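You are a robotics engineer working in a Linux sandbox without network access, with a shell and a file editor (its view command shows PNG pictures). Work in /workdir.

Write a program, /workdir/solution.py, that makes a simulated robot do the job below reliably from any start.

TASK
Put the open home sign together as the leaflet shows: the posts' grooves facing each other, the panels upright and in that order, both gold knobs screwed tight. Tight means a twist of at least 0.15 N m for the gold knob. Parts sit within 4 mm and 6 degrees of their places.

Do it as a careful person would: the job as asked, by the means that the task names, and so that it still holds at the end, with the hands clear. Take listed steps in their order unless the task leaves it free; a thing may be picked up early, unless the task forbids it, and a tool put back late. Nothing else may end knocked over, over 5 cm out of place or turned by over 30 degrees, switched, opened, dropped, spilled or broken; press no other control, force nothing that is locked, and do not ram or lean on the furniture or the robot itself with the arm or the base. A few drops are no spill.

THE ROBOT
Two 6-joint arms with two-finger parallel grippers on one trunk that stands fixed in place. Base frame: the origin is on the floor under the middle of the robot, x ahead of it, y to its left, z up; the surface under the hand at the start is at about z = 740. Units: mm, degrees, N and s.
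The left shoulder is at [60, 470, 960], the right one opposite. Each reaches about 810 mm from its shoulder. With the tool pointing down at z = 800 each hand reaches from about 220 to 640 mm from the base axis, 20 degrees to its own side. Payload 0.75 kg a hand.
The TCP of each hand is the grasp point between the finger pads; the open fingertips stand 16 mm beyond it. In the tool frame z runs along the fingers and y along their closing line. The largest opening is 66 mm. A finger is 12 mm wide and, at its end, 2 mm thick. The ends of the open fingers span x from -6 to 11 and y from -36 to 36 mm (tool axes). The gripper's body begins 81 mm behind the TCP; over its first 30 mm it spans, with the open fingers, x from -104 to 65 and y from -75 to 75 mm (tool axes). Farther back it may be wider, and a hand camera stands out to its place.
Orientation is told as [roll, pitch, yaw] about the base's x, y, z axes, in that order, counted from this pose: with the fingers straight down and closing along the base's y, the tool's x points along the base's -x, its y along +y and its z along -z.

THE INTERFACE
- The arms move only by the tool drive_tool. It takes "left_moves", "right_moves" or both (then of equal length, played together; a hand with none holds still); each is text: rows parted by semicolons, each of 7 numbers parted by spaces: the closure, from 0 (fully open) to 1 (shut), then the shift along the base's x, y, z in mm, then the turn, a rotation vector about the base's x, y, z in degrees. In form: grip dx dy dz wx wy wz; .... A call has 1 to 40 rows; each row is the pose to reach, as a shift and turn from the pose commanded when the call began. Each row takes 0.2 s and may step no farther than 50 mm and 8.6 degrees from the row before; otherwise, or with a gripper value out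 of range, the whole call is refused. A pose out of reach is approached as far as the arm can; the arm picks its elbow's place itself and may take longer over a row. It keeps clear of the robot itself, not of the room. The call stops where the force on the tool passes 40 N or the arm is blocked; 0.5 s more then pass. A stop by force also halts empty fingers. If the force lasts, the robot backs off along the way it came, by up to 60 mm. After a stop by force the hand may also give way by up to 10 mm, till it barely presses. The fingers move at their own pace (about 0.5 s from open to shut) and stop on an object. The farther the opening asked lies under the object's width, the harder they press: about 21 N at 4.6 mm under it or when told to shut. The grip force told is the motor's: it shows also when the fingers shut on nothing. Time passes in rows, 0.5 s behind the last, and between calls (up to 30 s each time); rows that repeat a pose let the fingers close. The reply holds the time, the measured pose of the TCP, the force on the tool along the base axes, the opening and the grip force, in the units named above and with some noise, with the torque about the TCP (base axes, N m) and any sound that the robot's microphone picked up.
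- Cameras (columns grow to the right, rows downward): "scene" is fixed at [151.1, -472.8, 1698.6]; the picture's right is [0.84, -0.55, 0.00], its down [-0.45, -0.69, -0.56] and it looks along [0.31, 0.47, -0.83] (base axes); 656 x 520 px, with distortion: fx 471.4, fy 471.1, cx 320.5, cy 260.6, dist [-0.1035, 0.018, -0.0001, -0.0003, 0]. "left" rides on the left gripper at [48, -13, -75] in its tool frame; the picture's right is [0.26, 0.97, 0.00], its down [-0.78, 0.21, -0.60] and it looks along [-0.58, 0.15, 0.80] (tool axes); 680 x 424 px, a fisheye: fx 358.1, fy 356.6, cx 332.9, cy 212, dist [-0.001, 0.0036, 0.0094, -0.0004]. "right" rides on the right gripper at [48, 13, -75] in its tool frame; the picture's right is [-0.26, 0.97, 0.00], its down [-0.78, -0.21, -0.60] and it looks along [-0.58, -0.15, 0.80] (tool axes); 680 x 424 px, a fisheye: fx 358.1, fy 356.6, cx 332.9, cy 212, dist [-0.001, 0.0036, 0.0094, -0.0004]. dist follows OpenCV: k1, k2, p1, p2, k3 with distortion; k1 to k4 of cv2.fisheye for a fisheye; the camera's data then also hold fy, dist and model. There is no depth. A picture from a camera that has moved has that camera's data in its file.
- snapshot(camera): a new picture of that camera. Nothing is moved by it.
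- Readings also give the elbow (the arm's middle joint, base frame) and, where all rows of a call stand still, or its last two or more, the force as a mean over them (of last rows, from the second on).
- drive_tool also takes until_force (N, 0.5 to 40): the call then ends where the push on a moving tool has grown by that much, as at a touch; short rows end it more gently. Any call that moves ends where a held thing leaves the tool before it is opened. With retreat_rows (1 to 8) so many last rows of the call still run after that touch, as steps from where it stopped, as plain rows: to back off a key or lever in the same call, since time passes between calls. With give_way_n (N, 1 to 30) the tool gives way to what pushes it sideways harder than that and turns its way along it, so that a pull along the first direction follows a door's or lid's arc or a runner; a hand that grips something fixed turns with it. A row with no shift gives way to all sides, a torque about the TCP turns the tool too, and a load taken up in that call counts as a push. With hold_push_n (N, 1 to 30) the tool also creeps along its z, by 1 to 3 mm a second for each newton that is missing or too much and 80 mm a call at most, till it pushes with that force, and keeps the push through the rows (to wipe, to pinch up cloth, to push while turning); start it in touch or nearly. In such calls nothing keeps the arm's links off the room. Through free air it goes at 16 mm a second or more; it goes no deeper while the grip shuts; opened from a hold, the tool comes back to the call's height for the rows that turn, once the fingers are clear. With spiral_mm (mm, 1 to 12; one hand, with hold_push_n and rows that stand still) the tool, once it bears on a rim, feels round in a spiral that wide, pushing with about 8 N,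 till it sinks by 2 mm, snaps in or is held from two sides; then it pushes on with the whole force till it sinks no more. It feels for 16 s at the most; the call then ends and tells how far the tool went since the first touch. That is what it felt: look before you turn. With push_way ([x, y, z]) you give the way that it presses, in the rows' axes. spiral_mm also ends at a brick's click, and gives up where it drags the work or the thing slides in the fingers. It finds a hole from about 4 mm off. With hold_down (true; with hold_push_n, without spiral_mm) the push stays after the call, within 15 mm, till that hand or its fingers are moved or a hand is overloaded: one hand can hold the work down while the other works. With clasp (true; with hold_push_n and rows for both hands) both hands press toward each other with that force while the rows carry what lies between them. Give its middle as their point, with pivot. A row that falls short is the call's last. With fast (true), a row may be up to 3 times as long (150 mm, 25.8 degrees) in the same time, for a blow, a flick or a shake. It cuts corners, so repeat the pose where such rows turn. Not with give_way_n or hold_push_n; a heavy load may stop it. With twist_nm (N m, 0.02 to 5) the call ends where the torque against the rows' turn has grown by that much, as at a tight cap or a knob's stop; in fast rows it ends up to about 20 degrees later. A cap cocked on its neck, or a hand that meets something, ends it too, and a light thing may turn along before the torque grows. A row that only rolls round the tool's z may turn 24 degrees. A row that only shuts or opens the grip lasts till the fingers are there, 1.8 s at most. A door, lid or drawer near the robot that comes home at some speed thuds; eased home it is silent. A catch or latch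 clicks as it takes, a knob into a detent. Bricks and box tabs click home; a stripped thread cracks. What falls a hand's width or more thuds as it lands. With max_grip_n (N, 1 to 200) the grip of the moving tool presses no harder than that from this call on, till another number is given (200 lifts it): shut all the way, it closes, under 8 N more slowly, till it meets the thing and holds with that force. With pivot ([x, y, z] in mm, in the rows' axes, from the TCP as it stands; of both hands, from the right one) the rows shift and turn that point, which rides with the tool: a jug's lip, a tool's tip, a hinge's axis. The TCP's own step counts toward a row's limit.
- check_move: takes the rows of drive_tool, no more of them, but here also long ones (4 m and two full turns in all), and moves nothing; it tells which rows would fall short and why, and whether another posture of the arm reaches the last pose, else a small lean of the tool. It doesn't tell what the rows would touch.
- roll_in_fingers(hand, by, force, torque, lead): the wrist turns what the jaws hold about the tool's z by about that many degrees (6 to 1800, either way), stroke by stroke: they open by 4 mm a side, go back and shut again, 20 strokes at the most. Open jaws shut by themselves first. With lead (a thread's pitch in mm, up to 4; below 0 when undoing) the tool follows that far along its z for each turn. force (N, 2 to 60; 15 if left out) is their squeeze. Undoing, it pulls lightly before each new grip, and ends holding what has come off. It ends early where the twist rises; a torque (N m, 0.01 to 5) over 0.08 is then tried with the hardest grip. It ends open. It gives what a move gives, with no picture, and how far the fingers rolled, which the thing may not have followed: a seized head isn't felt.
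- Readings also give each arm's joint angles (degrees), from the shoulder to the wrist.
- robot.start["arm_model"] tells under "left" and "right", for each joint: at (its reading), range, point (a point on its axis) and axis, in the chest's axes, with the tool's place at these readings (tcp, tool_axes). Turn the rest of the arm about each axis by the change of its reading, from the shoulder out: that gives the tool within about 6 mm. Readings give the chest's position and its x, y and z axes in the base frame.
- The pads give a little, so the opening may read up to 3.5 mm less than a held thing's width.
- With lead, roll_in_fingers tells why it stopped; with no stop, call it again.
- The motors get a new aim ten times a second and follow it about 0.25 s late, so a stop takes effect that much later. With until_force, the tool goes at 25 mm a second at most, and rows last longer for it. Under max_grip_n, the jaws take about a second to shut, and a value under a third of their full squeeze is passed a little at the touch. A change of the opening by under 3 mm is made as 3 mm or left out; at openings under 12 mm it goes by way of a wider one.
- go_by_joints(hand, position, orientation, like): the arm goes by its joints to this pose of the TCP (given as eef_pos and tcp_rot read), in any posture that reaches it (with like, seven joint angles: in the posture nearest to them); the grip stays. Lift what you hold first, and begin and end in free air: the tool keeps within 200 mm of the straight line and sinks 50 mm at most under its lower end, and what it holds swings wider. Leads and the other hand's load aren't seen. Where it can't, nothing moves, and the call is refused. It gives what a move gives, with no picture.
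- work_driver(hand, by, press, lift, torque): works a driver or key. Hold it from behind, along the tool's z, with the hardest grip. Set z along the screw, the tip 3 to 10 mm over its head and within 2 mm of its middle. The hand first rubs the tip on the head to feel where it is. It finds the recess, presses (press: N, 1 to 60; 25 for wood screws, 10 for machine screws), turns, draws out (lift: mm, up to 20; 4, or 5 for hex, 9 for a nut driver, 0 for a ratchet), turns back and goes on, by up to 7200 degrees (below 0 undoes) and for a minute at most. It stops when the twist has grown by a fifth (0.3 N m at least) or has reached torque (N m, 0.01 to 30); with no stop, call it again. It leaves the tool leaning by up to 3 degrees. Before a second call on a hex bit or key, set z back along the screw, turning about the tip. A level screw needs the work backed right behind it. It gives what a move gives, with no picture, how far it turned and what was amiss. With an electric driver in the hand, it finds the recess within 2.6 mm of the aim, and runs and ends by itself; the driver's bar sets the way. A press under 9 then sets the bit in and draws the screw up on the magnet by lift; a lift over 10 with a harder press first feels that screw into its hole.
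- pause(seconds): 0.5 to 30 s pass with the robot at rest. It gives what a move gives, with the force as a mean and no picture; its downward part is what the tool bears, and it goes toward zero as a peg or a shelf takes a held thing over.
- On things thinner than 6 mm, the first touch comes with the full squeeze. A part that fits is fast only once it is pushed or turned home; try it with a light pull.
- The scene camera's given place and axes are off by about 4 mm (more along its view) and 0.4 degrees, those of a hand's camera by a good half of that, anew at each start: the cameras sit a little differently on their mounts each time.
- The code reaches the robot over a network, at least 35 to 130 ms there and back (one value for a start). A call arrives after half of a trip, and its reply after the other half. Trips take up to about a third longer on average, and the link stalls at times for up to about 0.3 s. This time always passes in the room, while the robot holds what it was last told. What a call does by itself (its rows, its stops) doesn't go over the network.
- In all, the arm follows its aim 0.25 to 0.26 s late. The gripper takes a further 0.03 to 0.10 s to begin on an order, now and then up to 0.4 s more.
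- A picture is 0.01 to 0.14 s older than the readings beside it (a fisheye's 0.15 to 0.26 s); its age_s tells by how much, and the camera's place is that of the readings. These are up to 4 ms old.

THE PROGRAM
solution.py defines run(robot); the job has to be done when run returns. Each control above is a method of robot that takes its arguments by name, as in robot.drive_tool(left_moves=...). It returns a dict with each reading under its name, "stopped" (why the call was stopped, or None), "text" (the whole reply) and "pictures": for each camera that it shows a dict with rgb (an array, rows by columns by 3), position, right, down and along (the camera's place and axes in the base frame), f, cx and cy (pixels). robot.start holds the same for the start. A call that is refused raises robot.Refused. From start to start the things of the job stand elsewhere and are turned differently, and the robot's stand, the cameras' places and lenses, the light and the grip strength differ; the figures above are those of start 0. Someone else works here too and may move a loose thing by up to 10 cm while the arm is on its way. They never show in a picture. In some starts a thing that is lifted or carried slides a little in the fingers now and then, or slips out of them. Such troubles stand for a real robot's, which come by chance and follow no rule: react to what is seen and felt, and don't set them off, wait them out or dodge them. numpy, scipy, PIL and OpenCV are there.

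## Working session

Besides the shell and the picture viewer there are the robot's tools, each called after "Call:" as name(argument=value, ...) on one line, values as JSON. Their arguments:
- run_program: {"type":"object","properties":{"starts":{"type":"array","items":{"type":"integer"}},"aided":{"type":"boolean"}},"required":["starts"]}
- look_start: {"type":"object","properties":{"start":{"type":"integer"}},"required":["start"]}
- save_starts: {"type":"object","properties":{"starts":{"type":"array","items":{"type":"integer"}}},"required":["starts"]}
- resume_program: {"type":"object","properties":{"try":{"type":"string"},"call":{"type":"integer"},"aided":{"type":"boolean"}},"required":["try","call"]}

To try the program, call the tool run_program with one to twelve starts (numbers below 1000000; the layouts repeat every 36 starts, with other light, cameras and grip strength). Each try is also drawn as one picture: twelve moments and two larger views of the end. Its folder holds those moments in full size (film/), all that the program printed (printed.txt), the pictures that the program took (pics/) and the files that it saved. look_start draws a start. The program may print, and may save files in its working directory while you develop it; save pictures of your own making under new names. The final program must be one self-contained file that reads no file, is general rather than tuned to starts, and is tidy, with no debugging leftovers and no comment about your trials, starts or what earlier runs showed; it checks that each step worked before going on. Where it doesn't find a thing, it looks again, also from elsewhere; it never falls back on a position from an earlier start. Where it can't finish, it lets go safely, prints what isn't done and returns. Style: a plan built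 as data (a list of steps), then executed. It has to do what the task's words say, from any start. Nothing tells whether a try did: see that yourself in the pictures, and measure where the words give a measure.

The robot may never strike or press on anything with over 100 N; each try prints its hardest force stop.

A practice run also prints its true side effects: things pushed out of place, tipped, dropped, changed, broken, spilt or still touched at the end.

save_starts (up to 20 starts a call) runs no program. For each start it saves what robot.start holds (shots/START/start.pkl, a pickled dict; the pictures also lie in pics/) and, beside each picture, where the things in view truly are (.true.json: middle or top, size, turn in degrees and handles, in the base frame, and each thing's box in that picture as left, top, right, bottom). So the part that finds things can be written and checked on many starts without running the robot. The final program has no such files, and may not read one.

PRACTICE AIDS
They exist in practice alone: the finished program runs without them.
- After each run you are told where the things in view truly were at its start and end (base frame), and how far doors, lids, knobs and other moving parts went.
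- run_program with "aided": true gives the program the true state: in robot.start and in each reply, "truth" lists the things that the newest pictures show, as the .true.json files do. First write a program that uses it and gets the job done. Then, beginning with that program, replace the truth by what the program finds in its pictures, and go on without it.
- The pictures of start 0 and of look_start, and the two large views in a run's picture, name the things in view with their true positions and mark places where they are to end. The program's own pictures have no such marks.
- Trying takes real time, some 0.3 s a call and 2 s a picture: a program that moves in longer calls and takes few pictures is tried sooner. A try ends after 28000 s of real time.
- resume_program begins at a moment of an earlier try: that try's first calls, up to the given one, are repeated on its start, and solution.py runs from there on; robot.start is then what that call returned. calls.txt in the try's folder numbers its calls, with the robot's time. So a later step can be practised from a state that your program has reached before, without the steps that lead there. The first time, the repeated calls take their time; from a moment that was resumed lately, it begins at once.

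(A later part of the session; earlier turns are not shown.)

```bash
cd /workdir; cat src/g_cell.py src/h_find.py
```

```text
# ---------------------------------------------------------------- ways through free air

class Room:
    """Tells how far an arm, with what it holds, keeps from everything else."""

    def __init__(self, arm, ignore=(), opening=None, loaded=True):
        self.arm, cell = arm, arm.cell
        half = (arm.opening if opening is None else opening) / 2
        tool = [ARM_SKINS[2]] + [FINGER_SKINS[sign] + (0, sign * half, 0) for sign in (1, -1)]
        if arm.held and loaded:
            tool.append(carry(arm.held.value, SKINS[arm.held.kind]))
        self.skins = ARM_SKINS[0], ARM_SKINS[1], np.vstack(tool)
        self.obstacles = [(inverse(thing.pose), thing.hull, 25.0 * (thing.kind == "leaflet"))
                          for thing in cell.known() if thing is not arm.held and thing not in ignore]
        self.obstacles.append((np.eye(4), DECK, 8.0))
        if arm.other not in ignore:
            self.obstacles += [(inverse(pose), solid, 15.0) for q in [arm.other.q, *arm.other.reserved]
                               for _, pose, solids in arm.other.bodies(q) for solid in solids]
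        self.middles = np.array([carry(inverse(into), solid.middle) for into, solid, _ in self.obstacles])
        self.radii = np.array([solid.radius + extra for _, solid, extra in self.obstacles])
        self.floor = -np.inf if "table" in ignore else TABLE_Z

    def clearance(self, q, enough=40.0):
        least = enough
        for pose, own in zip(self.arm.links(q), self.skins):
            points = carry(pose, own)
            low, high = points.min(0), points.max(0)
            least = min(least, low[2] - self.floor)
            apart = np.linalg.norm(self.middles - np.clip(self.middles, low, high), axis=1) - self.radii
            for k in np.flatnonzero(apart < least):
                into, solid, extra = self.obstacles[k]
                least = min(least, solid.distance(carry(into, points)).min() - extra)
        return least

    def passes(self, start, end, margin):
        """Whether the way keeps the margin; next to its ends it may keep as little as these do."""
        length = np.abs(end - start) @ (550, 550, 450, 250, 250, 120)
        shares = np.linspace(0, 1, int(length / 18) + 3)[1:-1]
        first, last = self.clearance(start, margin), self.clearance(end, margin)
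        needed = np.minimum(margin, np.minimum(first + 0.1 * shares * length, last + 0.1 * (1 - shares) * length)) - 1
        return all(self.clearance(start + (end - start) * shares[k], margin) > needed[k]
                   for k in np.argsort(np.abs(shares - 0.5)))

    def retreats(self, q):
        """Postures higher up and drawn in from this one."""
        pose, out = self.arm.links(q)[2], np.array([np.cos(q[0]), np.sin(q[0]), 0])
        poses = np.array([shifted(pose, UP * up - out * back) for up, back in
                          [(50, 0), (120, 0), (120, 70), (220, 40), (200, 150), (300, 150), (20, 90), (280, 280)]])
        return [q] + [self.arm.joints(pose) for pose in poses[self.arm.reaches(poses)]]

    def route(self, goal, margin=22.0):
        """Joint readings to pass on the way to the goal, or None."""
        start, checked = self.arm.q, {}

        def passes(a, b):
            key = a.tobytes() + b.tobytes()
            if key not in checked:
                checked[key] = self.clearance(b, margin) > min(margin, self.clearance(goal)) - 1 and self.passes(a, b, margin)
            return checked[key]

        def length(way):
            return sum(size((b - a) * (5, 5, 4, 2, 2, 1)) for a, b in zip(way, way[1:]))

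        leaving, coming = self.retreats(start), self.retreats(goal)
        ways = [[start, a, b, goal] for a in leaving for b in coming]
        ways += [[start, a, np.r_[a[:5], b[5]], b, goal] for a in leaving[1:] for b in coming]
        ways += [[start, a, np.r_[b[:5], a[5]], b, goal] for a in leaving for b in coming[1:]]
        for way in sorted(ways, key=length):
            legs = [(a, b) for a, b in zip(way, way[1:]) if a is not b]
            if all(passes(a, b) for a, b in legs[:1] + legs[:0:-1]):
                return [b for _, b in legs]
        return None


# ---------------------------------------------------------------- the robot and its table

PARTS = {"leaflet": "leaflet", "stand": "stand", "block": "block", "foot": "foot", "rail": "rail",
         "first knob": "knob", "second knob": "knob", "first post": "post", "second post": "post",
         **{name: name for name in PANELS}}


class Cell:
    """The robot, the things before it, and the looking that keeps their poses up to date."""

    def __init__(self, robot):
        self.robot, self.belief, self.random = robot, Belief(), np.random.default_rng(0)
        self.arms = {side: Arm(self, side) for side in SIDES}
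        data = robot.start["pictures"]["scene"]
        self.scene = Camera(self.belief, "scene", data, None, camera_pose(data), spread((3.5, 3.5, 5), 0.42))
        self.things = {name: Thing(self.belief, name, kind) for name, kind in PARTS.items()}
        self.table, self.unseen = None, np.ones(SPOTS.shape[:2])

    def __getitem__(self, name):
        return self.things[name]

    def known(self):
        return [thing for thing in self.things.values() if thing.known]

    def missing(self):
        return [thing for thing in self.things.values() if not thing.known]

    def outlined(self):
        return [thing for thing in self.known() if thing.kind != "leaflet"]

    def family(self, thing):
        return [thing] + [other for other in self.known() if other.parent is thing]

    def bodies(self):
        bodies = [(thing, thing.pose, thing.solids) for thing in self.known()]
        bodies += [body for arm in self.arms.values() for body in arm.bodies()] + [(None, np.eye(4), [DECK])]
        return bodies + [(None, np.eye(4), [self.table])] * (self.table is not None)

    def call(self, name, **arguments):
        reply = getattr(self.robot, name)(**arguments)
        for arm in self.arms.values():
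            arm.read(reply)
        return reply

    # ------------------------------------------------------------ moving

    def go(self, arm, pose):
        """Takes the tool to a pose by a clear way; the other arm makes room if it has to."""
        goal = arm.joints(pose)
        room = Room(arm)
        way = room.route(goal) if room.clearance(goal) > 2 else None
        if way is None and not arm.other.held and not self.parked(arm.other):
            self.park(arm.other)
            return self.go(arm, pose)
        way = way or room.route(goal, 8.0)
        if way is None:
            raise Trouble(f"no clear way for the {arm}")
        arm.follow(way, 24.0 if arm.held else 36.0)

    def parked(self, arm):
        return np.abs(arm.joints(self.folded(arm)) - arm.q).max() < 10 * DEG

    def folded(self, arm, heading=60, radius=220, height=90):
        """The tool's pose by the shoulder, turned outward by so many degrees."""
        outward = about_z(heading * DEG * np.sign(arm.link.shoulder[1]))
        return frame(arm.link.shoulder + outward @ (radius, 0, height), outward @ TOOL_DOWN)

    def park(self, arm, pose=None):
        goal = arm.joints(self.folded(arm) if pose is None else pose)
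        if np.abs(goal - arm.q).max() > 10 * DEG:
            room = Room(arm)
            way = room.route(goal) or room.route(goal, 5.0)
            if way is None:
                raise Trouble(f"no clear way back for the {arm}")
            arm.follow(way)

    def open_wide(self, arm):
        """Opens empty fingers, where there is room, so that they hide less."""
        if not arm.held and arm.closure > 0.05 and Room(arm, opening=FULL_OPENING).clearance(arm.q) > 3:
            arm.grip(FULL_OPENING)

    # ------------------------------------------------------------ looking

    def snapshot(self, camera):
        self.call("pause", seconds=0.5)
        return Picture(camera, self.robot.snapshot(camera=camera.name)["pictures"][camera.name]["rgb"])

    def fit(self, picture, things):
        """Takes in a picture. Gives the things that it confirms, and those that aren't near their believed place."""
        belief, astray, tried = self.belief, [], []
        start, prior = belief.values(), belief.cov
        while things:
            posterior, matches = match(belief, picture, things, self.bodies, self.random)
            shown = [thing for thing in things if matches[thing].points >= 8]
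            doubtful = [thing for thing in shown if matches[thing].share < 0.85 and not thing.seated and thing not in tried]
            tried += doubtful
            jolted = self.jolted(picture, posterior, {thing: matches[thing] for thing in doubtful})
            misfits = [thing for thing in shown if matches[thing].share < 0.45]
            if not jolted and not misfits:
                belief.cov = posterior
                return [thing for thing in shown if matches[thing].share > 0.6], astray
            belief.restore(start)
            belief.cov = prior
            for thing, value in jolted.items():
                thing.value = value
                thing.jolt()
            start = belief.values()
            if not jolted:
                astray, things = astray + misfits, [thing for thing in things if thing not in misfits]
        return [], astray

    def jolted(self, picture, cov, matches):
        """New values for those of the things that suit the picture clearly better after a jolt."""
        belief, values, found = self.belief, self.belief.values(), {}
        for thing, before in matches.items():
            if thing.parent not in found:
                belief.cov = cov.copy()
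                thing.jolt()
                after = match(belief, picture, self.family(thing), self.bodies, self.random)[1][thing]
                gain = (after.share - before.share) * min(after.points, before.points)
                if after.share > max(0.7, before.share + 0.1) and gain > 6:
                    found[thing] = thing.value
                    note("jolted", thing, before, after, gap(values[belief.nodes.index(thing)], thing.value) / spread(1, 1))
                belief.restore(values)
        return found

    def look(self, camera):
        """Takes a picture, looks in it for what was moved or is missing, and gives the things it confirms."""
        picture = self.snapshot(camera)
        if camera is self.scene:
            find_table(self, picture)
        seen, astray = self.fit(picture, self.outlined())
        if seen or camera is self.scene:
            for thing in self.things.values():
                if thing.known and thing.kind == "knob" and self.inside_another(thing):
                    self.forget(thing)
                if thing.parent is None and (thing in astray or not thing.known) and find(self, picture, thing):
                    seen += self.family(thing)
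            if self.missing():
                self.unseen *= np.where(hidden(camera, self.bodies()), 1.0, 0.1)
        for thing in seen * (camera is not self.scene):
            thing.checked = thing.known
            if thing.kind == "post":
                read_faces(self, picture, thing)
        return seen

    def inside_another(self, thing):
        return thing.parent is None and any(other.hull.distance(carry(inverse(other.pose), thing.place + 6 * UP)) < 3
                                            for other in self.outlined() if other is not thing and other.parent is None)

    def forget(self, thing):
        note("FORGET", thing)
        for member in self.family(thing):
            member.known = member.checked = False
        self.unseen[:] = 1.0

    def viewpoints(self, arm, focus, about=None, farthest=420):
        """Tool poses in reach from which the hand's camera looks at the focus, past the fingers, along about a bearing."""
        count, mount = 700, arm.camera.value
        bearings = self.random.uniform(*((0, 2 * np.pi) if about is None else (about - 1, about + 1)), count)
        dips = self.random.uniform(15, 80 if about is None else 50, count) * DEG
        distances, aims = self.random.uniform(150, farthest, count), self.random.uniform(36, 56, count) * DEG
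        poses = []
        for bearing, dip, distance, aim in zip(bearings, dips, distances, aims):
            sight = about_z(bearing) @ about_y(dip)[:, 0]
            axes = about_z(bearing) @ about_y(dip + aim - np.pi / 2) @ TOOL_DOWN
            poses.append(frame(focus - sight * distance - axes @ mount[:3, 3], axes))
        poses = np.array(poses)
        poses = poses[arm.reaches(poses, 20) & (np.linalg.norm((poses[:, :3, 3] - arm.link.shoulder)[:, :2], axis=1) > 230)]
        return poses if len(poses) > 8 or farthest > 700 else self.viewpoints(arm, focus, about, farthest + 100)

    def take_view(self, arm, focus, wanted, margin=30.0, bearing=None):
        """Looks at the focus from where a picture will tell most about the wanted quantities."""
        room, here, things = Room(arm), arm.q, self.outlined()
        cov = self.belief.cov.copy()
        self.belief.fade(arm.part, 0.0, arm.PLAY)
        root, self.belief.cov = self.belief.root(), cov
        wanted, views = wanted @ root, []
        for pose in self.viewpoints(arm, focus, bearing):
            q = arm.joints(pose)
            if len(views) < 30 and room.clearance(q, margin + 1) > margin:
                arm.q = q
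                outline = Outline(arm.camera, things, self.bodies())
                information = np.eye(root.shape[1]) + (outline.information(root) if len(outline.own) > 5 else 0)
                arm.q = here
                doubt = np.sqrt(np.trace(wanted @ np.linalg.solve(information, wanted.T)))
                views.append((doubt * (1 + 0.03 * np.abs(q - here).sum()), q))
        for _, q in sorted(views, key=lambda view: view[0])[:5]:
            way = room.route(q)
            if way:
                arm.follow(way)
                self.open_wide(arm)
                return self.look(arm.camera)
        return []

    def doubt(self, wanted):
        return np.sqrt(np.einsum("ij,jk,ik->i", wanted, self.belief.cov, wanted).max())


# ---------------------------------------------------------------- finding things

GRID = 4.0
GRID_ORIGIN = np.array([100.0, -760.0])
GRID_POINTS = GRID_ORIGIN + np.moveaxis(np.mgrid[:230, :380], 0, -1) * GRID
SPOTS = np.insert(GRID_POINTS[30:160:5, 40:-39:5], 2, TABLE_Z + 15, 2)


def hidden(camera, bodies):
    """For each spot on the table, whether a knob there would be too far off, or even partly out of sight."""
    rays, distance = unit(SPOTS - camera.place), np.linalg.norm(SPOTS - camera.place, axis=2)
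    covered = cast(camera.place, rays.reshape(-1, 3), bodies)[0].reshape(distance.shape) < distance
    far = (distance > 420) & (camera.parent is not None)
    return ndimage.maximum_filter(covered | far | ~camera.inside(camera.project(SPOTS), 5), 3)


class Plan:
    """A picture as seen from above, level by level, without what known bodies cover."""

    def __init__(self, picture, bodies):
        self.picture, self.levels, camera = picture, {}, picture.camera
        self.free = np.ones(picture.rgb.shape[:2], np.float32)
        eye = inverse(camera.pose)
        for _, pose, solids in bodies:
            for solid in solids:
                points = carry(pose, solid.points)
                points = ((points[:, None] + points[None]) / 2).reshape(-1, 3) if len(points) < 20 else points
                points = points[carry(eye, points)[:, 2] > 8]
                if solid.paint != TABLE and len(points) > 2:
                    spots = np.clip(camera.project(points), -2000, 2000).astype(np.int32)
                    cv2.fillConvexPoly(self.free, cv2.convexHull(spots), 0.0)

    def layer(self, paint, height):
        """For each cell at this height: the chance of the paint less one half, 0 where nothing is seen."""
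        if height not in self.levels:
            points = np.dstack([GRID_POINTS, np.full(GRID_POINTS.shape[:2], TABLE_Z + height)])
            spots = self.picture.camera.project(points)
            ahead = carry(inverse(self.picture.camera.pose), points)[..., 2] > 30
            self.levels[height] = spots, sample(self.free, spots) * ahead
        spots, free = self.levels[height]
        return (sample(self.picture.chance(paint), spots) - 0.5) * free


def patch(length, width, step=8.0):
    xs, ys = (np.linspace(-side / 2, side / 2, int(side / step) + 1) * (side > step) for side in (length, width))
    return np.array(list(itertools.product(xs, ys)))


def border(length, width, step=8.0):
    points = patch(length, width, step)
    return points[(np.abs(points) > np.array([length, width]) / 2 - 0.1).any(1)]


def pattern(cell, thing):
    """Marks (paint, heights, points, weight) that tell the thing from above; a mark fits at any of its heights."""
    if thing.kind == "leaflet":
        half, slope = LEAFLET_WIDTH / 2, LEAFLET_LEAN / LEAFLET_HEIGHT
        marks = [(TABLE, [0], patch(LEAFLET_WIDTH, 0) - (0, 10), 1.5)]
        for z in (8, 45, 90, 170):
            marks.append((WHITE, [z], patch(LEAFLET_WIDTH - 20, 0) + (0, z * slope), 0.4))
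            marks.append((WHITE, [z], np.array([(x, z * slope) for x in (8 - half, half - 8)]), 0.15))
            marks.append((WHITE, [z], np.array([(x, z * slope) for x in (-12 - half, half + 12)]), -0.15))
        return marks
    length, width, height = np.ptp(thing.solids[0].points, axis=0)
    paint, top = thing.solids[0].paint, round(height)
    face = patch(length - 10, width - 10, min(8, width / 5))
    marks = [(paint, [top], face, 0.6), (GLARING.get(paint, paint), [top], face, 0.4),
             (TABLE, [0, top], border(length + 16, width + 16), 1.0)]
    if thing.kind == "foot":
        marks.append((GOLD, [top], np.vstack([border(27, 27, 6) + (x, 0) for x in (-SOCKET_X, SOCKET_X)]), 0.5))
    for part in cell.family(thing)[1:]:
        length, _, height = np.ptp(part.hull.points, axis=0)
        points = carry(part.value, np.c_[patch(length - 14, 0), patch(length - 14, 0)[:, 0] * 0])[:, :2]
        shares = (0.5, 0.8) if part.kind == "post" else (0.75,)
        marks += [(part.solids[0].paint, [round(part.value[2, 3] + height * share)], points, 0.25) for share in shares]
    return marks


def candidates(plan, marks, turns, allowed):
    """The poses on the table that suit the marks best, with their scores between -1 and 1."""
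    layers = [np.max([plan.layer(paint, height) for height in heights], 0).astype(np.float32)
              for paint, heights, _, _ in marks]
    best, best_yaw = np.full(allowed.shape, -1.0), np.zeros(allowed.shape)
    for yaw in turns:
        score = 0
        for layer, (_, _, points, weight) in zip(layers, marks):
            cells = np.round(points @ about_z(yaw)[:2, :2].T / GRID).astype(int)
            reach = np.abs(cells).max()
            kernel = np.zeros((2 * reach + 1, 2 * reach + 1), np.float32)
            np.add.at(kernel, tuple((cells + reach).T), weight / len(cells))
            score = score + cv2.filter2D(layer, -1, kernel, borderType=cv2.BORDER_CONSTANT)
        score = np.where(allowed, 2 * score / sum(abs(mark[3]) for mark in marks), -1)
        best_yaw[score > best], best = yaw, np.maximum(best, score)
    peaks = np.argwhere((best == ndimage.maximum_filter(best, 9)) & (best > 0))
    found = [(best[i, j], flat(*GRID_POINTS[i, j], TABLE_Z, best_yaw[i, j])) for i, j in peaks]
    return sorted(found, key=lambda candidate: -candidate[0])[:3]


def find_table(cell, picture):
    """Takes the table's top as the convex hull of what the scene camera shows of it."""
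    top = ndimage.binary_opening(Plan(picture, []).layer(TABLE, 0) > 0, iterations=3)
    labels, count = ndimage.label(top)
    areas = ndimage.sum(top, labels, np.arange(1, count + 1))
    if count and areas.max() > 3000:
        points = GRID_POINTS[np.isin(labels, 1 + np.flatnonzero(areas > 600))]
        if cell.table is not None:
            points = np.vstack([points, cell.table.points[:, :2]])
        corners = cv2.approxPolyDP(cv2.convexHull(points.astype(np.float32)), 4.0, True)[:, 0]
        cell.table = Solid([(x, y, z) for x, y in corners for z in (TABLE_Z - 400, TABLE_Z - 0.1)], TABLE, False)


def on_table(cell, points):
    """How far inside the table's edge these places lie."""
    return -cell.table.distance(np.concatenate([points[..., :2], points[..., :1] * 0 + TABLE_Z - 200], -1))


def stock(cell, holder):
    """Puts into the belief what the block or the stand holds at the start."""
    if holder.kind == "block":
        load = [(name, frame((0, y, BLOCK_FLOOR))) for name, y in
                (("first post", -BLOCK_HOLE_Y), ("second post", BLOCK_HOLE_Y))]
    else:
        load = [(name, frame((0, y, SLOT_FLOOR))) for name, (_, _, y) in PANELS.items() if holder.kind == "stand"]
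    for name, pose in load:
        cell[name].put(holder, pose, spread((1.5 if holder.kind == "stand" else 0.4, 0.4, 0.3), 0.5))
        cell[name].known = True


def find(cell, picture, thing):
    """Looks for a thing that stands on the table: all over it, or near where it was if it was known."""
    if cell.table is None or thing.kind in ("post", *PANELS):
        return False
    belief, known, family = cell.belief, thing.known, cell.family(thing)
    allowed = (on_table(cell, GRID_POINTS) > -60) & (floor_space(cell, family) > (8 if thing.kind == "knob" else -1))
    turns = np.arange(0, 2 * np.pi if thing.kind in ("stand", "leaflet") else np.pi, 4 * DEG) - np.pi
    if known:
        allowed &= np.linalg.norm(GRID_POINTS - thing.place[:2], axis=2) < 150
        turns = yaw_of(thing.pose) + np.arange(-88, 89, 4) * DEG
    else:
        stock(cell, thing)
        family = cell.family(thing)
    plan = Plan(picture, [body for body in cell.bodies() if body[0] not in family])
    start, cov = belief.values(), belief.cov.copy()
    for score, pose in candidates(plan, pattern(cell, thing), [0.0] if thing.kind == "knob" else turns, allowed):
        if score > (0.14 if thing.kind == "stand" else 0.45 if thing.kind in ("rail", "knob") and not known else 0.3):
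            thing.known = True
            thing.put(None, pose, spread((6, 6, 0.1), (0.05, 0.05, 0 if thing.kind == "knob" else 3)))
            seen = family if thing.kind == "leaflet" else cell.fit(picture, family)[0]
            if thing in seen and (score > 0.3 or 2 * len(seen) > len(family)):
                note("found", thing, score, known)
                return True
            belief.restore(start)
            belief.cov = cov.copy()
    for member in family:
        member.known = known
    return False




def read_faces(cell, picture, post):
    """Of the faces that may have the post's groove, drops those that look plain, or keeps the one with its shadow."""
    camera, stripes = picture.camera, [[(POST_WIDTH / 2, y, z) for z in range(40, 150, 5)] for y in (-6.7, -1.5, 0, 1.5, 6.7)]
    for face in post.faces:
        points = carry(post.pose @ frame(axes=about_z(face)), stripes)
        spots, distance = camera.project(points), np.linalg.norm(points - camera.place, axis=2)
        if len(post.faces) > 1:
            depth = cast(camera.place, unit(points - camera.place).reshape(-1, 3), cell.bodies())[0].reshape(distance.shape)
            clear = ((np.abs(depth - distance) < 1) & camera.inside(spots, 5)).all(0)
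            clear &= np.linalg.norm(spots[0] - spots[-1], axis=1) > 8
            if clear.sum() >= 6:
                light = np.log(sample(picture.contrast, spots[:, clear])[..., 0] + 1)
                shade = np.median(light[[0, -1]].min(0) - light[1:-1], 1).max()
                post.faces = [face] if shade > 0.2 else [other for other in post.faces if other != face or shade > 0.08]
```

```bash
cd /workdir; cat src/i_plan.py; cat src/z_main.py dev/harness.py dev/tools.py
```

```text
# ---------------------------------------------------------------- choosing grasps

Move = namedtuple("Move", "cost arm grasp goal final")
Handling = namedtuple("Handling", "width opening")

# Width between the fingers, and their opening on the way in and out.
HANDLING = {"post": Handling(POST_WIDTH, 46.0), "rail": Handling(RAIL_SIZE[1], 52.0),
            "knob": Handling(2 * KNOB_RADIUS, 50.0), **{name: Handling(PANEL_THICKNESS, 30.0) for name in PANELS}}
POST_TOP = SOCKET_FLOOR + POST_HEIGHT
SEAT_HEIGHTS = {"post": SOCKET_FLOOR, "white panel": 24.0, "blue panel": 56.0, "red panel": 124.0,
                "rail": POST_TOP, "knob": POST_TOP + RAIL_SIZE[2]}
SEATED = spread((0.4, 0.4, 0.2), (0.25, 0.25, 0.8))
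RELAY_COST = {"post": 4.0, "knob": 2.0, "rail": 4.0}
KNOB_GRIP_HEIGHT = 10.5
SIGN = slab(*RAIL_SIZE[:2], POST_TOP + RAIL_SIZE[2] + KNOB_HEIGHT, WHITE)


def mouth_height(kind, holder):
    """The z at which a part's underside meets what it goes into, or the table."""
    if holder and holder.kind == "foot" and kind != "post":
        return TABLE_Z + SOCKET_FLOOR + (POST_HEIGHT if kind in PANELS else STUD_TOP)
    return TABLE_Z + (holder.hull.points[:, 2].max() if holder else 0)


def clear_height(kind, holder):
    """The z at which a part's underside is safely over its holder."""
    among_studs = holder and holder.kind == "foot" and kind in PANELS
    return mouth_height(kind, holder) + (28 if among_studs else 14 if holder else 25)


def seat(kind, end=0, quarters=0):
    """A part's pose in the foot's frame; end is -1 or 1 for the posts and knobs, whose x then points inward."""
    return flat(end * SOCKET_X, 0, SEAT_HEIGHTS[kind], (quarters + 2 * (end > 0)) * np.pi / 2)


def hand_skin(opening):
    return np.vstack([ARM_SKINS[2]] + [FINGER_SKINS[sign] + (0, sign * opening / 2, 0) for sign in (1, -1)])


def shortfall(kind, grasp):
    """How far above its seat a panel has to be let go so that the hand stays off the posts."""
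    points = carry(seat(kind) @ grasp, hand_skin(HANDLING[kind].opening))
    near = points[(np.abs(np.abs(points[:, 0]) - SOCKET_X) < POST_WIDTH / 2 + 9) & (np.abs(points[:, 1]) < 19)]
    return max(0.0, SOCKET_FLOOR + STUD_TOP + 7 - near[:, 2].min()) if len(near) else 0.0


def grasp_choices(kind):
    """Tool poses in a part's frame, and what each costs."""
    tilts, offsets, yaws, pad = (-30, -20, -10, 0, 10, 20, 30, 40), (0,), (0, 180), PAD
    if kind == "post":
        height, yaws = 122.0, (0, 90, 180, 270)
    elif kind == "knob":
        height, yaws, tilts, pad = KNOB_GRIP_HEIGHT, range(0, 360, 20), (0, 15, 30, 40, 46, 52), PAD * UP
    elif kind == "rail":
        height, offsets = 10.0, (-50, -30, -15, 0, 15, 30, 50)
    else:
        height, offsets = PANELS[kind][1] - 9.0, (-40, -25, -12, 0, 12, 25, 40)
    poses, costs = [], []
    for tilt, offset, yaw in itertools.product(tilts, offsets, yaws):
        pose = frame((offset, 0, height), about_z(yaw * DEG) @ about_y(-tilt * DEG) @ TOOL_DOWN) @ frame(-(PAD if tilt else pad))
        poses.append(raised(pose, max(0, 1.5 - carry(pose, FINGER_ENDS)[:, 2].min())))
        cost = 0.4 * (tilt / 20) ** 2 + (offset / (20 if kind == "rail" else 45)) ** 2 + 0.4 * (kind == "post" and yaw % 180 != 0)
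        costs.append(cost + (0.04 * shortfall(kind, poses[-1]) if kind in PANELS else 0))
    return np.array(poses), np.array(costs)


GRASPS = {kind: grasp_choices(kind) for kind in HANDLING}


def strain(arm, tools, rise, spare):
    """Cost of working at these tool poses and at rise mm above them; infinite out of reach."""
    cost = 0
    for poses in (tools, raised(tools, rise)):
        span = arm.link.span(arm.unbent(poses))
        left = arm.STRETCH - span
        left[left > spare] = arm.spare(poses[left > spare])
        effort = np.square(np.maximum(span - 555, 0) / 40) + np.square(np.maximum(14 - left, 0) / 9)
        cost = np.maximum(cost, np.where(left > spare, effort, np.inf))
    return cost


def holds(cell, kind, poses, rise, spare=0.0):
    """Cost of holding a part at these poses: the two last axes are for the arm and the grasp."""
    tools = poses[..., None, :, :] @ GRASPS[kind][0]
    return np.stack([strain(arm, tools, rise, spare) for arm in cell.arms.values()], -2) + GRASPS[kind][1] / 2


def room_at(cell, arm, thing, holder, gone=()):
    """The room for a hand that takes the thing from this holder, or puts it there."""
    near = cell.family(holder) if holder is cell["foot"] and thing.kind != "post" else [holder]
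    return Room(arm, (thing, *near, *gone, arm.other, "table"), HANDLING[thing.kind].opening, loaded=False)


def crowding(room, tool):
    clearance = room.clearance(room.arm.joints(tool), 20)
    low = carry(tool, ARM_SKINS[2])[:, 2].min() - TABLE_Z
    return np.inf if min(clearance, low) < 4 else (20 - clearance) / 10


def takes(cell, thing, gone=()):
    """Cost of taking the thing from where it is, for each arm and grasp, once some others are gone."""
    pose = thing.pose
    cost = holds(cell, thing.kind, pose, clear_height(thing.kind, thing.parent) - pose[2, 3], -3.0)
    if thing.kind in PANELS and thing.parent is cell["foot"]:
        cost[:, [shortfall(thing.kind, grasp) > 0 for grasp in GRASPS[thing.kind][0]]] = np.inf
    for arm, costs in zip(cell.arms.values(), cost):
        room = room_at(cell, arm, thing, thing.parent, gone)
        for k in np.flatnonzero(np.isfinite(costs)):
            costs[k] += crowding(room, pose @ GRASPS[thing.kind][0][k])
    return cost


def puts(cell, kind, poses, spare=0.0):
    """Cost of fitting a part at these seats; a knob needs the tool upright."""
    cost = holds(cell, kind, poses, clear_height(kind, cell["foot"]) - TABLE_Z - SEAT_HEIGHTS[kind], spare)
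    return np.where(GRASPS[kind][0][:, 2, 2] < -0.999, cost, np.inf) if kind == "knob" else cost


def least(cost):
    return cost.min((-2, -1))


class Errand:
    """The ways of bringing a part to one of its seats: at once, or by way of stops where it is taken anew."""

    def __init__(self, cell, thing, seats, course=()):
        self.cell, self.thing = cell, thing
        station = poses_of(course[-1]) if len(course) else cell["foot"].pose
        self.goals, self.stops = station @ np.array(seats), rests(cell, thing, course)
        self.take, self.put = takes(cell, thing), puts(cell, thing.kind, self.goals)
        stop = holds(cell, thing.kind, self.stops, 32.0, 9.0) + cramped(cell, thing, self.stops, station)
        onward = self.put.min(0)
        for _ in range(3):
            self.via = stop + least(stop + onward)[:, None, None] + RELAY_COST.get(thing.kind, 0)
            onward = np.minimum(onward, self.via.min(0, initial=np.inf))
        self.direct = least(self.take + self.put.min(0) + cramped(cell, thing, thing.pose[None], station)[0])
        self.relayed = least(self.take + self.via.min(0, initial=np.inf))
        self.cost = min(self.direct, self.relayed)

    def first_move(self, direct=True):
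        cell, thing, poses = self.cell, self.thing, np.vstack([self.goals, self.stops])
        cost = self.take + np.vstack([self.put + (0 if direct else np.inf), self.via])
        arms, best = list(cell.arms.values()), None
        rooms = {(arm, final): room_at(cell, arm, thing, cell["foot"] if final or thing.kind == "post" else None)
                 for arm in arms for final in (False, True)}
        for g, a, k in zip(*np.unravel_index(np.argsort(cost, axis=None)[:400], cost.shape)):
            if cost[g, a, k] < (best.cost if best else np.inf):
                grasp, final = GRASPS[thing.kind][0][k], g < len(self.goals)
                total = cost[g, a, k] + crowding(rooms[arms[a], final], poses[g] @ grasp)
                if total < (best.cost if best else np.inf):
                    best = Move(total, arms[a], grasp, poses[g], final)
        if best is None:
            raise Trouble(f"no grasp brings the {thing} to its place")
        return best


def loose(cell, kind):
    return [thing for thing in cell.things.values() if thing.kind == kind and not thing.seated]


def free_ends(cell, kind):
    taken = [np.sign(thing.value[0, 3]) for thing in cell.family(cell["foot"]) if thing.kind == kind and thing.seated]
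    return [end for end in (-1, 1) if end not in taken]


def knob_errands(cell, course=()):
    """An errand for each loose knob, with the studs shared out so that it costs least."""
    knobs = loose(cell, "knob")
    choices = [[Errand(cell, knob, [seat("knob", end)], course) for knob, end in zip(knobs, ends)]
               for ends in itertools.permutations(free_ends(cell, "knob"))]
    return min(choices, key=lambda errands: sum(min(errand.cost, 50) for errand in errands))


def rail_errand(cell):
    return Errand(cell, cell["rail"], [seat("rail", 0, quarters) for quarters in (0, 2)])


def post_orders(cell, take_costs, ends, feet, spare):
    """For each post and free socket to begin with: the cost of standing all the posts, that post and that end."""
    put = {end: [puts(cell, "post", feet @ seat("post", end, quarters), spare) for quarters in range(4)] for end in ends}

    def cost(post, end, free):
        take = take_costs[post]
        relays = [least(take + stop) + least(stop + put[end][0]) for other in free for stop in put[other]]
        return np.minimum(least(take + put[end][0]), np.min(relays, 0) + RELAY_COST["post"])

    return [(cost(post, end, ends) + sum(cost(other, -end, [-end]) for other in take_costs if other is not post), post, end)
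            for post in take_costs for end in ends]


def panel_work(cell, take_costs, feet, spare):
    """The cost of sliding in all the panels, for either way that they may face."""
    return np.array([sum(least(take_costs[name] + puts(cell, name, feet @ seat(name, 0, quarters), spare)) for name in PANELS)
                     for quarters in (0, 2)])


# ---------------------------------------------------------------- where to build, and how to get the foot there

def skyline(cell, ignore, more=()):
    """For each cell of the grid, the z of the top of what stands there; 0 for the bare table."""
    tops = np.zeros(GRID_POINTS.shape[:2], np.float32)
    shapes = [carry(thing.pose, thing.hull.points) for thing in cell.known()
              if thing not in ignore and not isinstance(thing.parent, Arm)]
    for points in sorted([*shapes, *more], key=lambda points: points[:, 2].max()):
        corners = np.round((points[:, 1::-1] - GRID_ORIGIN[::-1]) / GRID).astype(np.int32)
        cv2.fillConvexPoly(tops, cv2.convexHull(corners), points[:, 2].max())
    return tops


def floor_space(cell, ignore):
    """For each cell of the grid, the distance to the nearest thing on the table."""
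    return (ndimage.distance_transform_edt(skyline(cell, ignore) == 0) * GRID).astype(np.float32)


def cramped(cell, thing, poses, station):
    """For a knob or the rail at these poses, by grasp: infinite where a sign at the station leaves the hand no room."""
    if thing.kind not in ("knob", "rail"):
        return np.zeros((len(poses), 1, 1))
    sign = [carry(station, solid.points) for solid in (SIGN, HULLS["foot"])]
    tops = ndimage.grey_dilation(skyline(cell, [thing], sign), 5)
    hand = hand_skin(HANDLING[thing.kind].opening)
    hand = np.vstack([hand, hand - 45 * UP])
    hand = hand[np.unique(np.round(hand / 16), axis=0, return_index=True)[1]]
    hands = np.array([carry(grasp, hand) for grasp in GRASPS[thing.kind][0]])
    blocked = [(at_places(tops, points[..., :2]) > points[..., 2] - 6).any(1) for points in (carry(pose, hands) for pose in poses)]
    return np.where(np.reshape(blocked, (len(poses), 1, len(hands))), np.inf, 0.0)


def at_places(field, places):
    return sample(field, (places[..., ::-1] - GRID_ORIGIN[::-1]) / GRID)


def poses_of(states):
    """Poses on the table from rows of x, y and yaw."""
    poses = np.tile(np.eye(4), states.shape[:-1] + (1, 1))
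    poses[..., :2, 3], poses[..., 2, 3] = states[..., :2], TABLE_Z
    poses[..., 0, 0] = poses[..., 1, 1] = np.cos(states[..., 2])
    poses[..., 1, 0], poses[..., 0, 1] = np.sin(states[..., 2]), -np.sin(states[..., 2])
    return poses


def spread_out(states, points):
    """Where the points of a flat shape lie for each state."""
    places = states[..., None, 0] + 1j * states[..., None, 1] + np.exp(1j * states[..., None, 2]) * (points @ (1, 1j))
    return np.stack([places.real, places.imag], -1)


def free_places(cell, thing, turns):
    """Poses on the table where the thing has room."""
    states = np.array(list(itertools.product(range(250, 620, 30), range(-420, 421, 30), turns)))
    rim = spread_out(states, border(*np.ptp(thing.hull.points, axis=0)[:2], 12.0))
    free = (at_places(floor_space(cell, [thing]), rim).min(1) > 32) & (on_table(cell, rim).min(1) > 25)
    return poses_of(states[free])


def rests(cell, thing, course=()):
    """Where the thing may wait for a new grasp: a post in a socket, others on the table, off the foot's course."""
    foot = cell["foot"]
    if thing.kind in ("post", *PANELS):
        taken = [np.sign(other.value[0, 3]) for other in cell.family(foot)[1:] if other is not thing]
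        return np.reshape([foot.pose @ seat("post", end, quarters) for end in (-1, 1) for quarters in range(4)
                           if end not in taken and thing.kind == "post"], (-1, 4, 4))
    poses = free_places(cell, thing, np.arange(8) * np.pi / 4 if thing.kind == "rail" else [0.0])
    for state in course:
        poses = poses[foot.hull.distance(carry(inverse(poses_of(state)), poses[:, :3, 3] + 5 * UP)) > 60]
    return poses


Tow = namedtuple("Tow", "arm end states")


class Siting:
    """Finds a place for the foot from which the arms can do everything, and the tows that lead there.

    The foot is towed by shut fingertips in a socket. It follows like a trailer.
    """

    CELL = np.array([16.0, 16.0, 7.5 * DEG])
    CORNER = np.array([240.0, -320.0, 0.0])
    SHAPE = (22, 41, 24)
    RIM = border(*FOOT_SIZE[:2], 24.0)
    TRAILER, STEP = 250.0, 12.0

    def __init__(self, cell):
        self.cell, self.foot = cell, cell["foot"]
        self.knobs = [thing for thing in cell.known() if thing.kind == "knob"]
        self.space = floor_space(cell, [self.foot] + [knob for knob in self.knobs if takes(cell, knob).min() < np.inf])
        self.edge = on_table(cell, GRID_POINTS).astype(np.float32)
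        gone = [self.foot, *cell.family(cell["block"])[1:], *cell.family(cell["stand"])[1:]]
        self.take = {thing: takes(cell, thing, () if thing.parent else gone) for thing in cell.known() if thing.kind in HANDLING}
        states = self.CORNER + np.moveaxis(np.indices(self.SHAPE), 0, -1) * self.CELL
        cost = self.work(states.reshape(-1, 3), 8.0).reshape(self.SHAPE)
        worst = ndimage.maximum_filter(cost, 3, mode=("nearest", "nearest", "wrap"))
        self.costs = (cost + np.minimum(worst, cost + 5)) / 2

    def state(self):
        return np.r_[self.foot.place[:2], yaw_of(self.foot.pose)]

    def work(self, states, spare):
        """What it costs to build the sign with the foot in these states."""
        cell, rim = self.cell, spread_out(states, self.RIM)
        overhang = np.maximum(-at_places(self.edge, rim).min(1), 0)
        fit = (at_places(self.space, rim).min(1) > 2 * spare - 4) & (overhang < 32 - spare) & (at_places(self.edge, states[:, :2]) > 26 + spare / 2)
        ends = spread_out(states, np.array([(-SOCKET_X, 0), (SOCKET_X, 0)]))
        reach = [np.linalg.norm(ends - arm.link.shoulder[:2], axis=2) for arm in cell.arms.values()]
        fit &= np.minimum(*reach).max(1) < 580
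        feet = poses_of(states[fit])
        posts = {thing: take for thing, take in self.take.items() if thing.kind == "post"}
        cost = np.min([order[0] for order in post_orders(cell, posts, (-1, 1), feet, spare)], 0)
        cost += panel_work(cell, {name: self.take[cell[name]] for name in PANELS}, feet, spare).min(0)
        studs = [puts(cell, "knob", feet @ seat("knob", end), spare) for end in (-1, 1)]
        cost += np.min([sum(np.minimum(least(self.take[knob] + put), least(put) + RELAY_COST["knob"])
                            for knob, put in zip(knobs, studs)) for knobs in (self.knobs, self.knobs[::-1])], 0)
        rail, put = self.take[cell["rail"]], np.minimum(*[puts(cell, "rail", feet @ seat("rail", 0, k), spare) for k in (0, 2)])
        cost += np.minimum(least(rail + put), rail.min() + least(put) + RELAY_COST["rail"] + 3)
        costs = np.full(len(states), np.inf)
        costs[fit] = cost + 0.1 * overhang[fit]
        return costs

    def index(self, states):
        cells = np.round((states - self.CORNER) / self.CELL).astype(int)
        return np.ravel_multi_index(np.moveaxis(cells, -1, 0), self.SHAPE, mode=("clip", "clip", "wrap"))

    def crossed(self, states):
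        """For each knob, whether the foot would come too near it."""
        to = np.array([knob.place[:2] @ (1, 1j) for knob in self.knobs]) - (states[..., :2] @ (1, 1j))[..., None]
        to = to * np.exp(-1j * states[..., 2:])
        return np.hypot(np.maximum(np.abs(to.real) - FOOT_SIZE[0] / 2, 0), np.maximum(np.abs(to.imag) - FOOT_SIZE[1] / 2, 0)) < 30

    def rays(self, states, steps=22):
        """The states along straight tows from each state, by either socket, in every direction."""
        ends, ways = np.array([-1, 1])[:, None], np.exp(2j * np.pi * np.arange(24) / 24)
        axis = (np.exp(1j * states[:, 2])[:, None, None] * ends) * np.ones(24)
        pin = (states[:, :2] @ (1, 1j))[:, None, None] + axis * SOCKET_X
        out, pins, steady = [], [], (axis * ways.conj()).real > -0.6
        for _ in range(steps):
            wheel, pin = pin - axis * self.TRAILER, pin + ways * self.STEP
            axis = (pin - wheel) / np.abs(pin - wheel)
            middle = pin - axis * SOCKET_X
            out.append(np.stack([middle.real, middle.imag, np.angle(axis * ends)], -1))
            pins.append(np.stack([pin.real, pin.imag], -1))
        return np.stack(out, 3), np.stack(pins, 3), steady

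    def tows(self, grain=1.7, width=150):
        """Best first: the cost of towing and building, and the tows. Where there are none, it searches more finely."""
        arms, start = list(self.cell.arms.values()), self.state()
        posts = np.array([thing.place[:2] for thing in self.take if thing.kind == "post"])
        rim = spread_out(start, self.RIM)
        room, edge = min(6.0, at_places(self.space, rim).min() - 1), min(-40.0, at_places(self.edge, rim).min() - 1)
        good = self.costs < self.costs.min() + 3
        farness = ndimage.distance_transform_edt(~np.tile(good, 3), (16, 16, 25))[..., self.SHAPE[2]:2 * self.SHAPE[2]]
        beam, results, visited = [(0.0, start, np.zeros(len(self.knobs), bool), [])], [], []
        for count in range(1, 10):
            paid, states, cleared, paths = zip(*beam)
            rays, pins, steady = self.rays(np.array(states))
            rim = spread_out(rays, self.RIM)
            space = at_places(self.space, rim).min(-1)
            free = steady[..., None] & (space > room) & (at_places(self.edge, rim).min(-1) > edge)
            free &= (at_places(self.edge, rays[..., :2]) > 28) & (at_places(self.edge, pins) > 20)
            free &= np.linalg.norm(pins[..., None, :] - posts, axis=-1).min(-1) > 80
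            crossed = np.logical_or.accumulate(self.crossed(rays), 3) | np.array(cleared)[:, None, None, None]
            cost = np.array(paid)[:, None, None, None] + np.cumsum(0.06 + 0.01 * np.maximum(28 - space, 0) + 0.06 * np.maximum(14 - space, 0), 3)
            cost = cost + RELAY_COST["knob"] * (crossed.sum(-1) - np.sum(cleared, 1)[:, None, None, None])
            by_arm = []
            for arm in arms:
                distance = np.linalg.norm(pins - arm.link.shoulder[:2], axis=-1)
                far = np.maximum.accumulate(np.where(free & (distance < 665), np.square(np.maximum(distance - 580, 0) / 35), np.inf), 3)
                by_arm.append(cost + far + 1.0)
            cost, which, cells = np.min(by_arm, 0), np.argmin(by_arm, 0), self.index(rays)
            cost[..., 0] = np.inf

            def entry(k):
                b, e, _, n = k = np.unravel_index(k, cost.shape)
                tow = Tow(arms[which[k]], 2 * e - 1, np.vstack([states[b], rays[k[:3]][:n + 1]]))
                return cost[k], rays[k], crossed[k], paths[b] + [tow]

            total = (cost + self.costs.flat[cells]).ravel()
            results += [(total[k], entry(k)[3]) for k in np.argsort(total)[:12] if np.isfinite(total[k])]
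            order = np.argsort((cost + 0.02 * farness.flat[cells]).ravel())[:np.isfinite(cost).sum()]
            coarse = np.round(rays.reshape(-1, 3)[order] / (self.CELL * grain)) @ (1e6, 1e3, 1)
            cells, firsts = np.unique(coarse, return_index=True)
            firsts = np.sort(firsts[~np.isin(cells, visited)])[:width]
            beam, visited = [entry(k) for k in order[firsts]], np.r_[visited, coarse[firsts]]
            if not beam or (results and count >= 4):
                break
        return sorted(results, key=lambda result: result[0]) if results or grain < 1 else self.tows(0.5, 400)


def note(*a):
    pass


# ---------------------------------------------------------------- the plan

# A step with parts is repeated till that many of that kind sit in the sign; the others are done once.
Step = namedtuple("Step", "words action arguments kind count", defaults=((), None, 1))

PLAN = [
    Step("find the parts", survey),
    Step("find the posts' grooves", find_grooves),
    Step("set the foot within reach", site_foot),
    Step("lay the rail and the knobs ready", lay_ready),
    Step("stand the first post in the foot", add_post, (), "post", 1),
    Step("stand the second post in the foot", add_post, (), "post", 2),
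    Step("lay ready what the posts were in the way of", lay_ready),
    Step("slide in the white panel", add_panel, ["white panel"], "white panel"),
    Step("slide in the blue panel", add_panel, ["blue panel"], "blue panel"),
    Step("slide in the red panel", add_panel, ["red panel"], "red panel"),
    Step("lay the rail on the posts", add_rail, (), "rail"),
    Step("screw the first knob tight", add_knob, (), "knob", 1),
    Step("screw the second knob tight", add_knob, (), "knob", 2),
    Step("take the hands clear", fold_arms),
]


def perform(cell, step):
    """Does one step, recovering from a few mishaps. True once it is done."""
    mishaps, upset = 0, False
    for _ in range(14):
        try:
            if upset or (cell.table and any(thing.kind in HANDLING for thing in cell.missing())):
                recover(cell)
            upset = False
            step.action(cell, *step.arguments)
            if step.kind is None or sum(thing.seated for thing in cell.known() if thing.kind == step.kind) >= step.count:
                return True
        except Exception as trouble:
            note("TROUBLE", trouble)
            print(f"Trouble while trying to {step.words}: {trouble}")
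            mishaps, upset = mishaps + 1, True
            if mishaps > 4:
                break
    return False


def give_up(cell):
    """Leaves things safe: a held part goes back, or else on the table, and the arms fold."""
    for action, *arguments in [(empty_hands, put_back), (empty_hands, set_aside), (fold_arms,)]:
        try:
            action(cell, *arguments)
        except Exception as trouble:
            print(f"Trouble while letting go: {trouble}")


def run(robot):
    cell = Cell(robot)
    for done, step in enumerate(PLAN):
        if not perform(cell, step):
            give_up(cell)
            print("Not done: " + "; ".join(step.words for step in PLAN[done:]))
            return
    print("The sign is put together.")
import pickle, traceback, base64, zlib, time
np.set_printoptions(precision=1,suppress=True,linewidth=200)
class Rec:
    def __init__(s,r,start): s.r=r; s.start=start; s.log=[]; s.Refused=r.Refused; s.truth=r.start.get('truth'); s.t=0
    def __getattr__(s,n):
        def f(**kw):
            o=getattr(s.r,n)(**kw); s.truth=o.get('truth') or s.truth; s.t=o.get('time_s',s.t)
            s.log.append((n,kw,{k:({c:{a:b for a,b in p.items() if a!='rgb'} for c,p in v.items()} if k=='pictures' else v) for k,v in o.items()})); return o
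        return f
def note(*a):
    if a[0]=='TROUBLE' and not isinstance(a[1],Trouble): print('BUG',traceback.format_exc()[-900:])
    print('[%d]'%(len(REC.log)+BASE),*[('%.2f'%x if isinstance(x,float) else str(x).replace('\n','')) for x in a],flush=True)
def freeze(cell):
    r=cell.robot; cell.robot=None; memo={}
    for c in [cell.scene]+[a.camera for a in cell.arms.values()]: c.lens={k:v for k,v in c.lens.items() if k!='rgb'}
    ids={id(n):k for k,n in enumerate(cell.belief.nodes)}
    ref=lambda v:('node',ids[id(v)]) if id(v) in ids else tuple(map(ref,v)) if isinstance(v,tuple) else v
    st=dict(cov=cell.belief.cov,table=cell.table.points if cell.table else None,
        nodes=[{k:ref(v) for k,v in vars(n).items() if k not in('belief','cell','solids','hull','link')} for n in cell.belief.nodes],
        extra={k:v for k,v in vars(cell).items() if isinstance(v,(int,float,str,bool,np.ndarray))},
        start={k:({c:{a:(b if a!='rgb' else b.shape) for a,b in p.items()} for c,p in v.items()} if k=='pictures' else v) for k,v in r.start.items()})
    cell.robot=r; return pickle.dumps(st)
def thaw(data,robot):
    st=pickle.loads(data)
    for p in st['start']['pictures'].values(): p['rgb']=np.zeros(p['rgb'],np.uint8)
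    rec=Rec(robot,st['start']); cell=Cell(rec); cell.belief.cov=st['cov']; vars(cell).update(st['extra'])
    if st['table'] is not None: cell.table=Solid(st['table'],TABLE,False)
    for n,d in zip(cell.belief.nodes,st['nodes']):
        de=lambda v:v if not isinstance(v,tuple) else cell.belief.nodes[v[1]] if isinstance(v[0],str) else tuple(map(de,v))
        for k,v in d.items(): setattr(n,k,de(v))
    return cell
_fit=Cell.fit; FITS=[]
def fit(self,picture,things):
    r=_fit(self,picture,things)
    if len(things)>4 or not r[0]:
        n=len(REC.log)+BASE; FITS.append((n,picture.camera.name,str(r)))
        th=[a.held for a in self.arms.values() if a.held]
        if th and REC.truth: note(picture.camera.name,held_error(self,th[0],REC.truth),th[0] in r[0])
        if r[1]: note('astray',picture.camera.name,r[1],'seen',len(r[0]))
        cv2.imwrite('o%03d_%s.jpg'%(n,picture.camera.name),overlay(picture,2)[...,::-1],[1,88])
    return r
Cell.fit=fit
def run(robot):
    global REC,BASE
    BASE=0; first=0
    if RESUME: BASE,first,data=RESUME; cell=thaw(zlib.decompress(base64.b64decode(data)),robot)
    else: cell=Cell(Rec(robot,robot.start))
    REC=cell.robot; states={}; end='ALL DONE'; import io,contextlib; out=io.StringIO()
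    with contextlib.redirect_stdout(out):
      try:
        for k,step in list(enumerate(PLAN))[first:LAST]:
            states[k]=(len(REC.log)+BASE,freeze(cell)); t0=time.process_time()
            note('STEP',k,step.words)
            if not perform(cell,step): end='GAVE UP at %d'%k; give_up(cell); break
            if REC.truth and k==0: note(versus(cell,REC.truth))
            note('cpu %.0f t %.0f'%(time.process_time()-t0,REC.t))
        else: states[k+1]=(len(REC.log)+BASE,freeze(cell))
      except Exception as e: print(traceback.format_exc()[-1200:]); end='FAIL step %d call %d: %r'%(k,len(REC.log)+BASE,e)
    states['end']=(len(REC.log)+BASE,freeze(cell))
    pickle.dump((BASE,states,REC.log,FITS),open('log.pkl','wb')); t=out.getvalue(); open('notes.txt','w').write(t)
    print(end[:200],'| caught',t.count('CAUGHT'),'moved',t.count('MOVED'),'calls',len(REC.log),'tows',t.count('towed'),'trouble',t.count('TROUBLE'),'bug',t.count('BUG'))
KIND={'black sign foot':'foot','white grooved post':'post','white times panel':'white panel','blue sale panel':'blue panel','red open home panel':'red panel','white top rail':'rail','gold knob':'knob','post block':'block','panel stand':'stand','sign leaflet':'leaflet'}
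def true_pose(t):
    p=flat(t['centre'][0],t['centre'][1],t['foot_top_z'][0],t['yaw']*DEG)
    return p@frame((0,-96.5,0)) if 'leaflet' in t['name'] else p
def overlay(pic,z=1,outline=None):
    o=outline or getattr(pic,'outline',None)
    im=cv2.resize((255*(pic.rgb/255.)**.8).astype(np.uint8),None,fx=z,fy=z,interpolation=cv2.INTER_CUBIC)
    if o is None or len(o.own)==0: return im
    sp=pic.camera.project(o.points())
    miss=getattr(o,'miss',np.zeros(len(sp))); cl=getattr(o,'clarity',np.ones(len(sp)))
    for s,m,c,cr in zip(sp,miss,cl,o.crease):
        col=(255,0,255) if c<.25 else (255,0,0) if abs(m)>1.2 else (0,120,255) if cr else (0,255,0)
        cv2.circle(im,(int(((s[0]+.5)*z-.5)*16),int(((s[1]+.5)*z-.5)*16)),14 if z>1 else 10,col,-1,cv2.LINE_AA,4)
    return im
def versus(cell,T,names=None):
    out=[]
    for th in cell.things.values():
        c=[t for t in T if KIND.get(t['name'])==th.kind]
        if not c or (names and th.name not in names): continue
        if not th.known: out.append(th.name+' MISSING'); continue
        mid=carry(th.pose,(0,96.5,132) if th.kind=='leaflet' else th.hull.middle)
        t=min(c,key=lambda t:size(t['centre']-mid)); d=mid-t['centre']
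        a=0 if th.kind=='knob' else wrap(yaw_of(th.pose)-t['yaw']*DEG,np.pi if th.kind in('foot','rail') else 2*np.pi)/DEG
        out.append('%s %.1f,%.1f,%.1f/%.0f'%(th.name[:3]+th.kind[:1],*d,a))
    return ' | '.join(out)
def held_error(cell,th,T):
    c=[t for t in T if KIND.get(t['name'])==th.kind]; f=[t for t in T if KIND.get(t['name'])=='foot']
    if not c or not f: return ''
    mid=carry(th.pose,th.hull.middle); t=min(c,key=lambda t:size(t['centre']-mid)); zs=carry(th.pose,th.hull.points)[:,2]
    d=mid-t['centre']-(carry(cell['foot'].pose,(0,0,12))-f[0]['centre'])
    return 'err %.1f,%.1f,%.1f zspan %.1f/%.0f'%(*d,np.ptp(zs),np.ptp(t['foot_top_z']))
```

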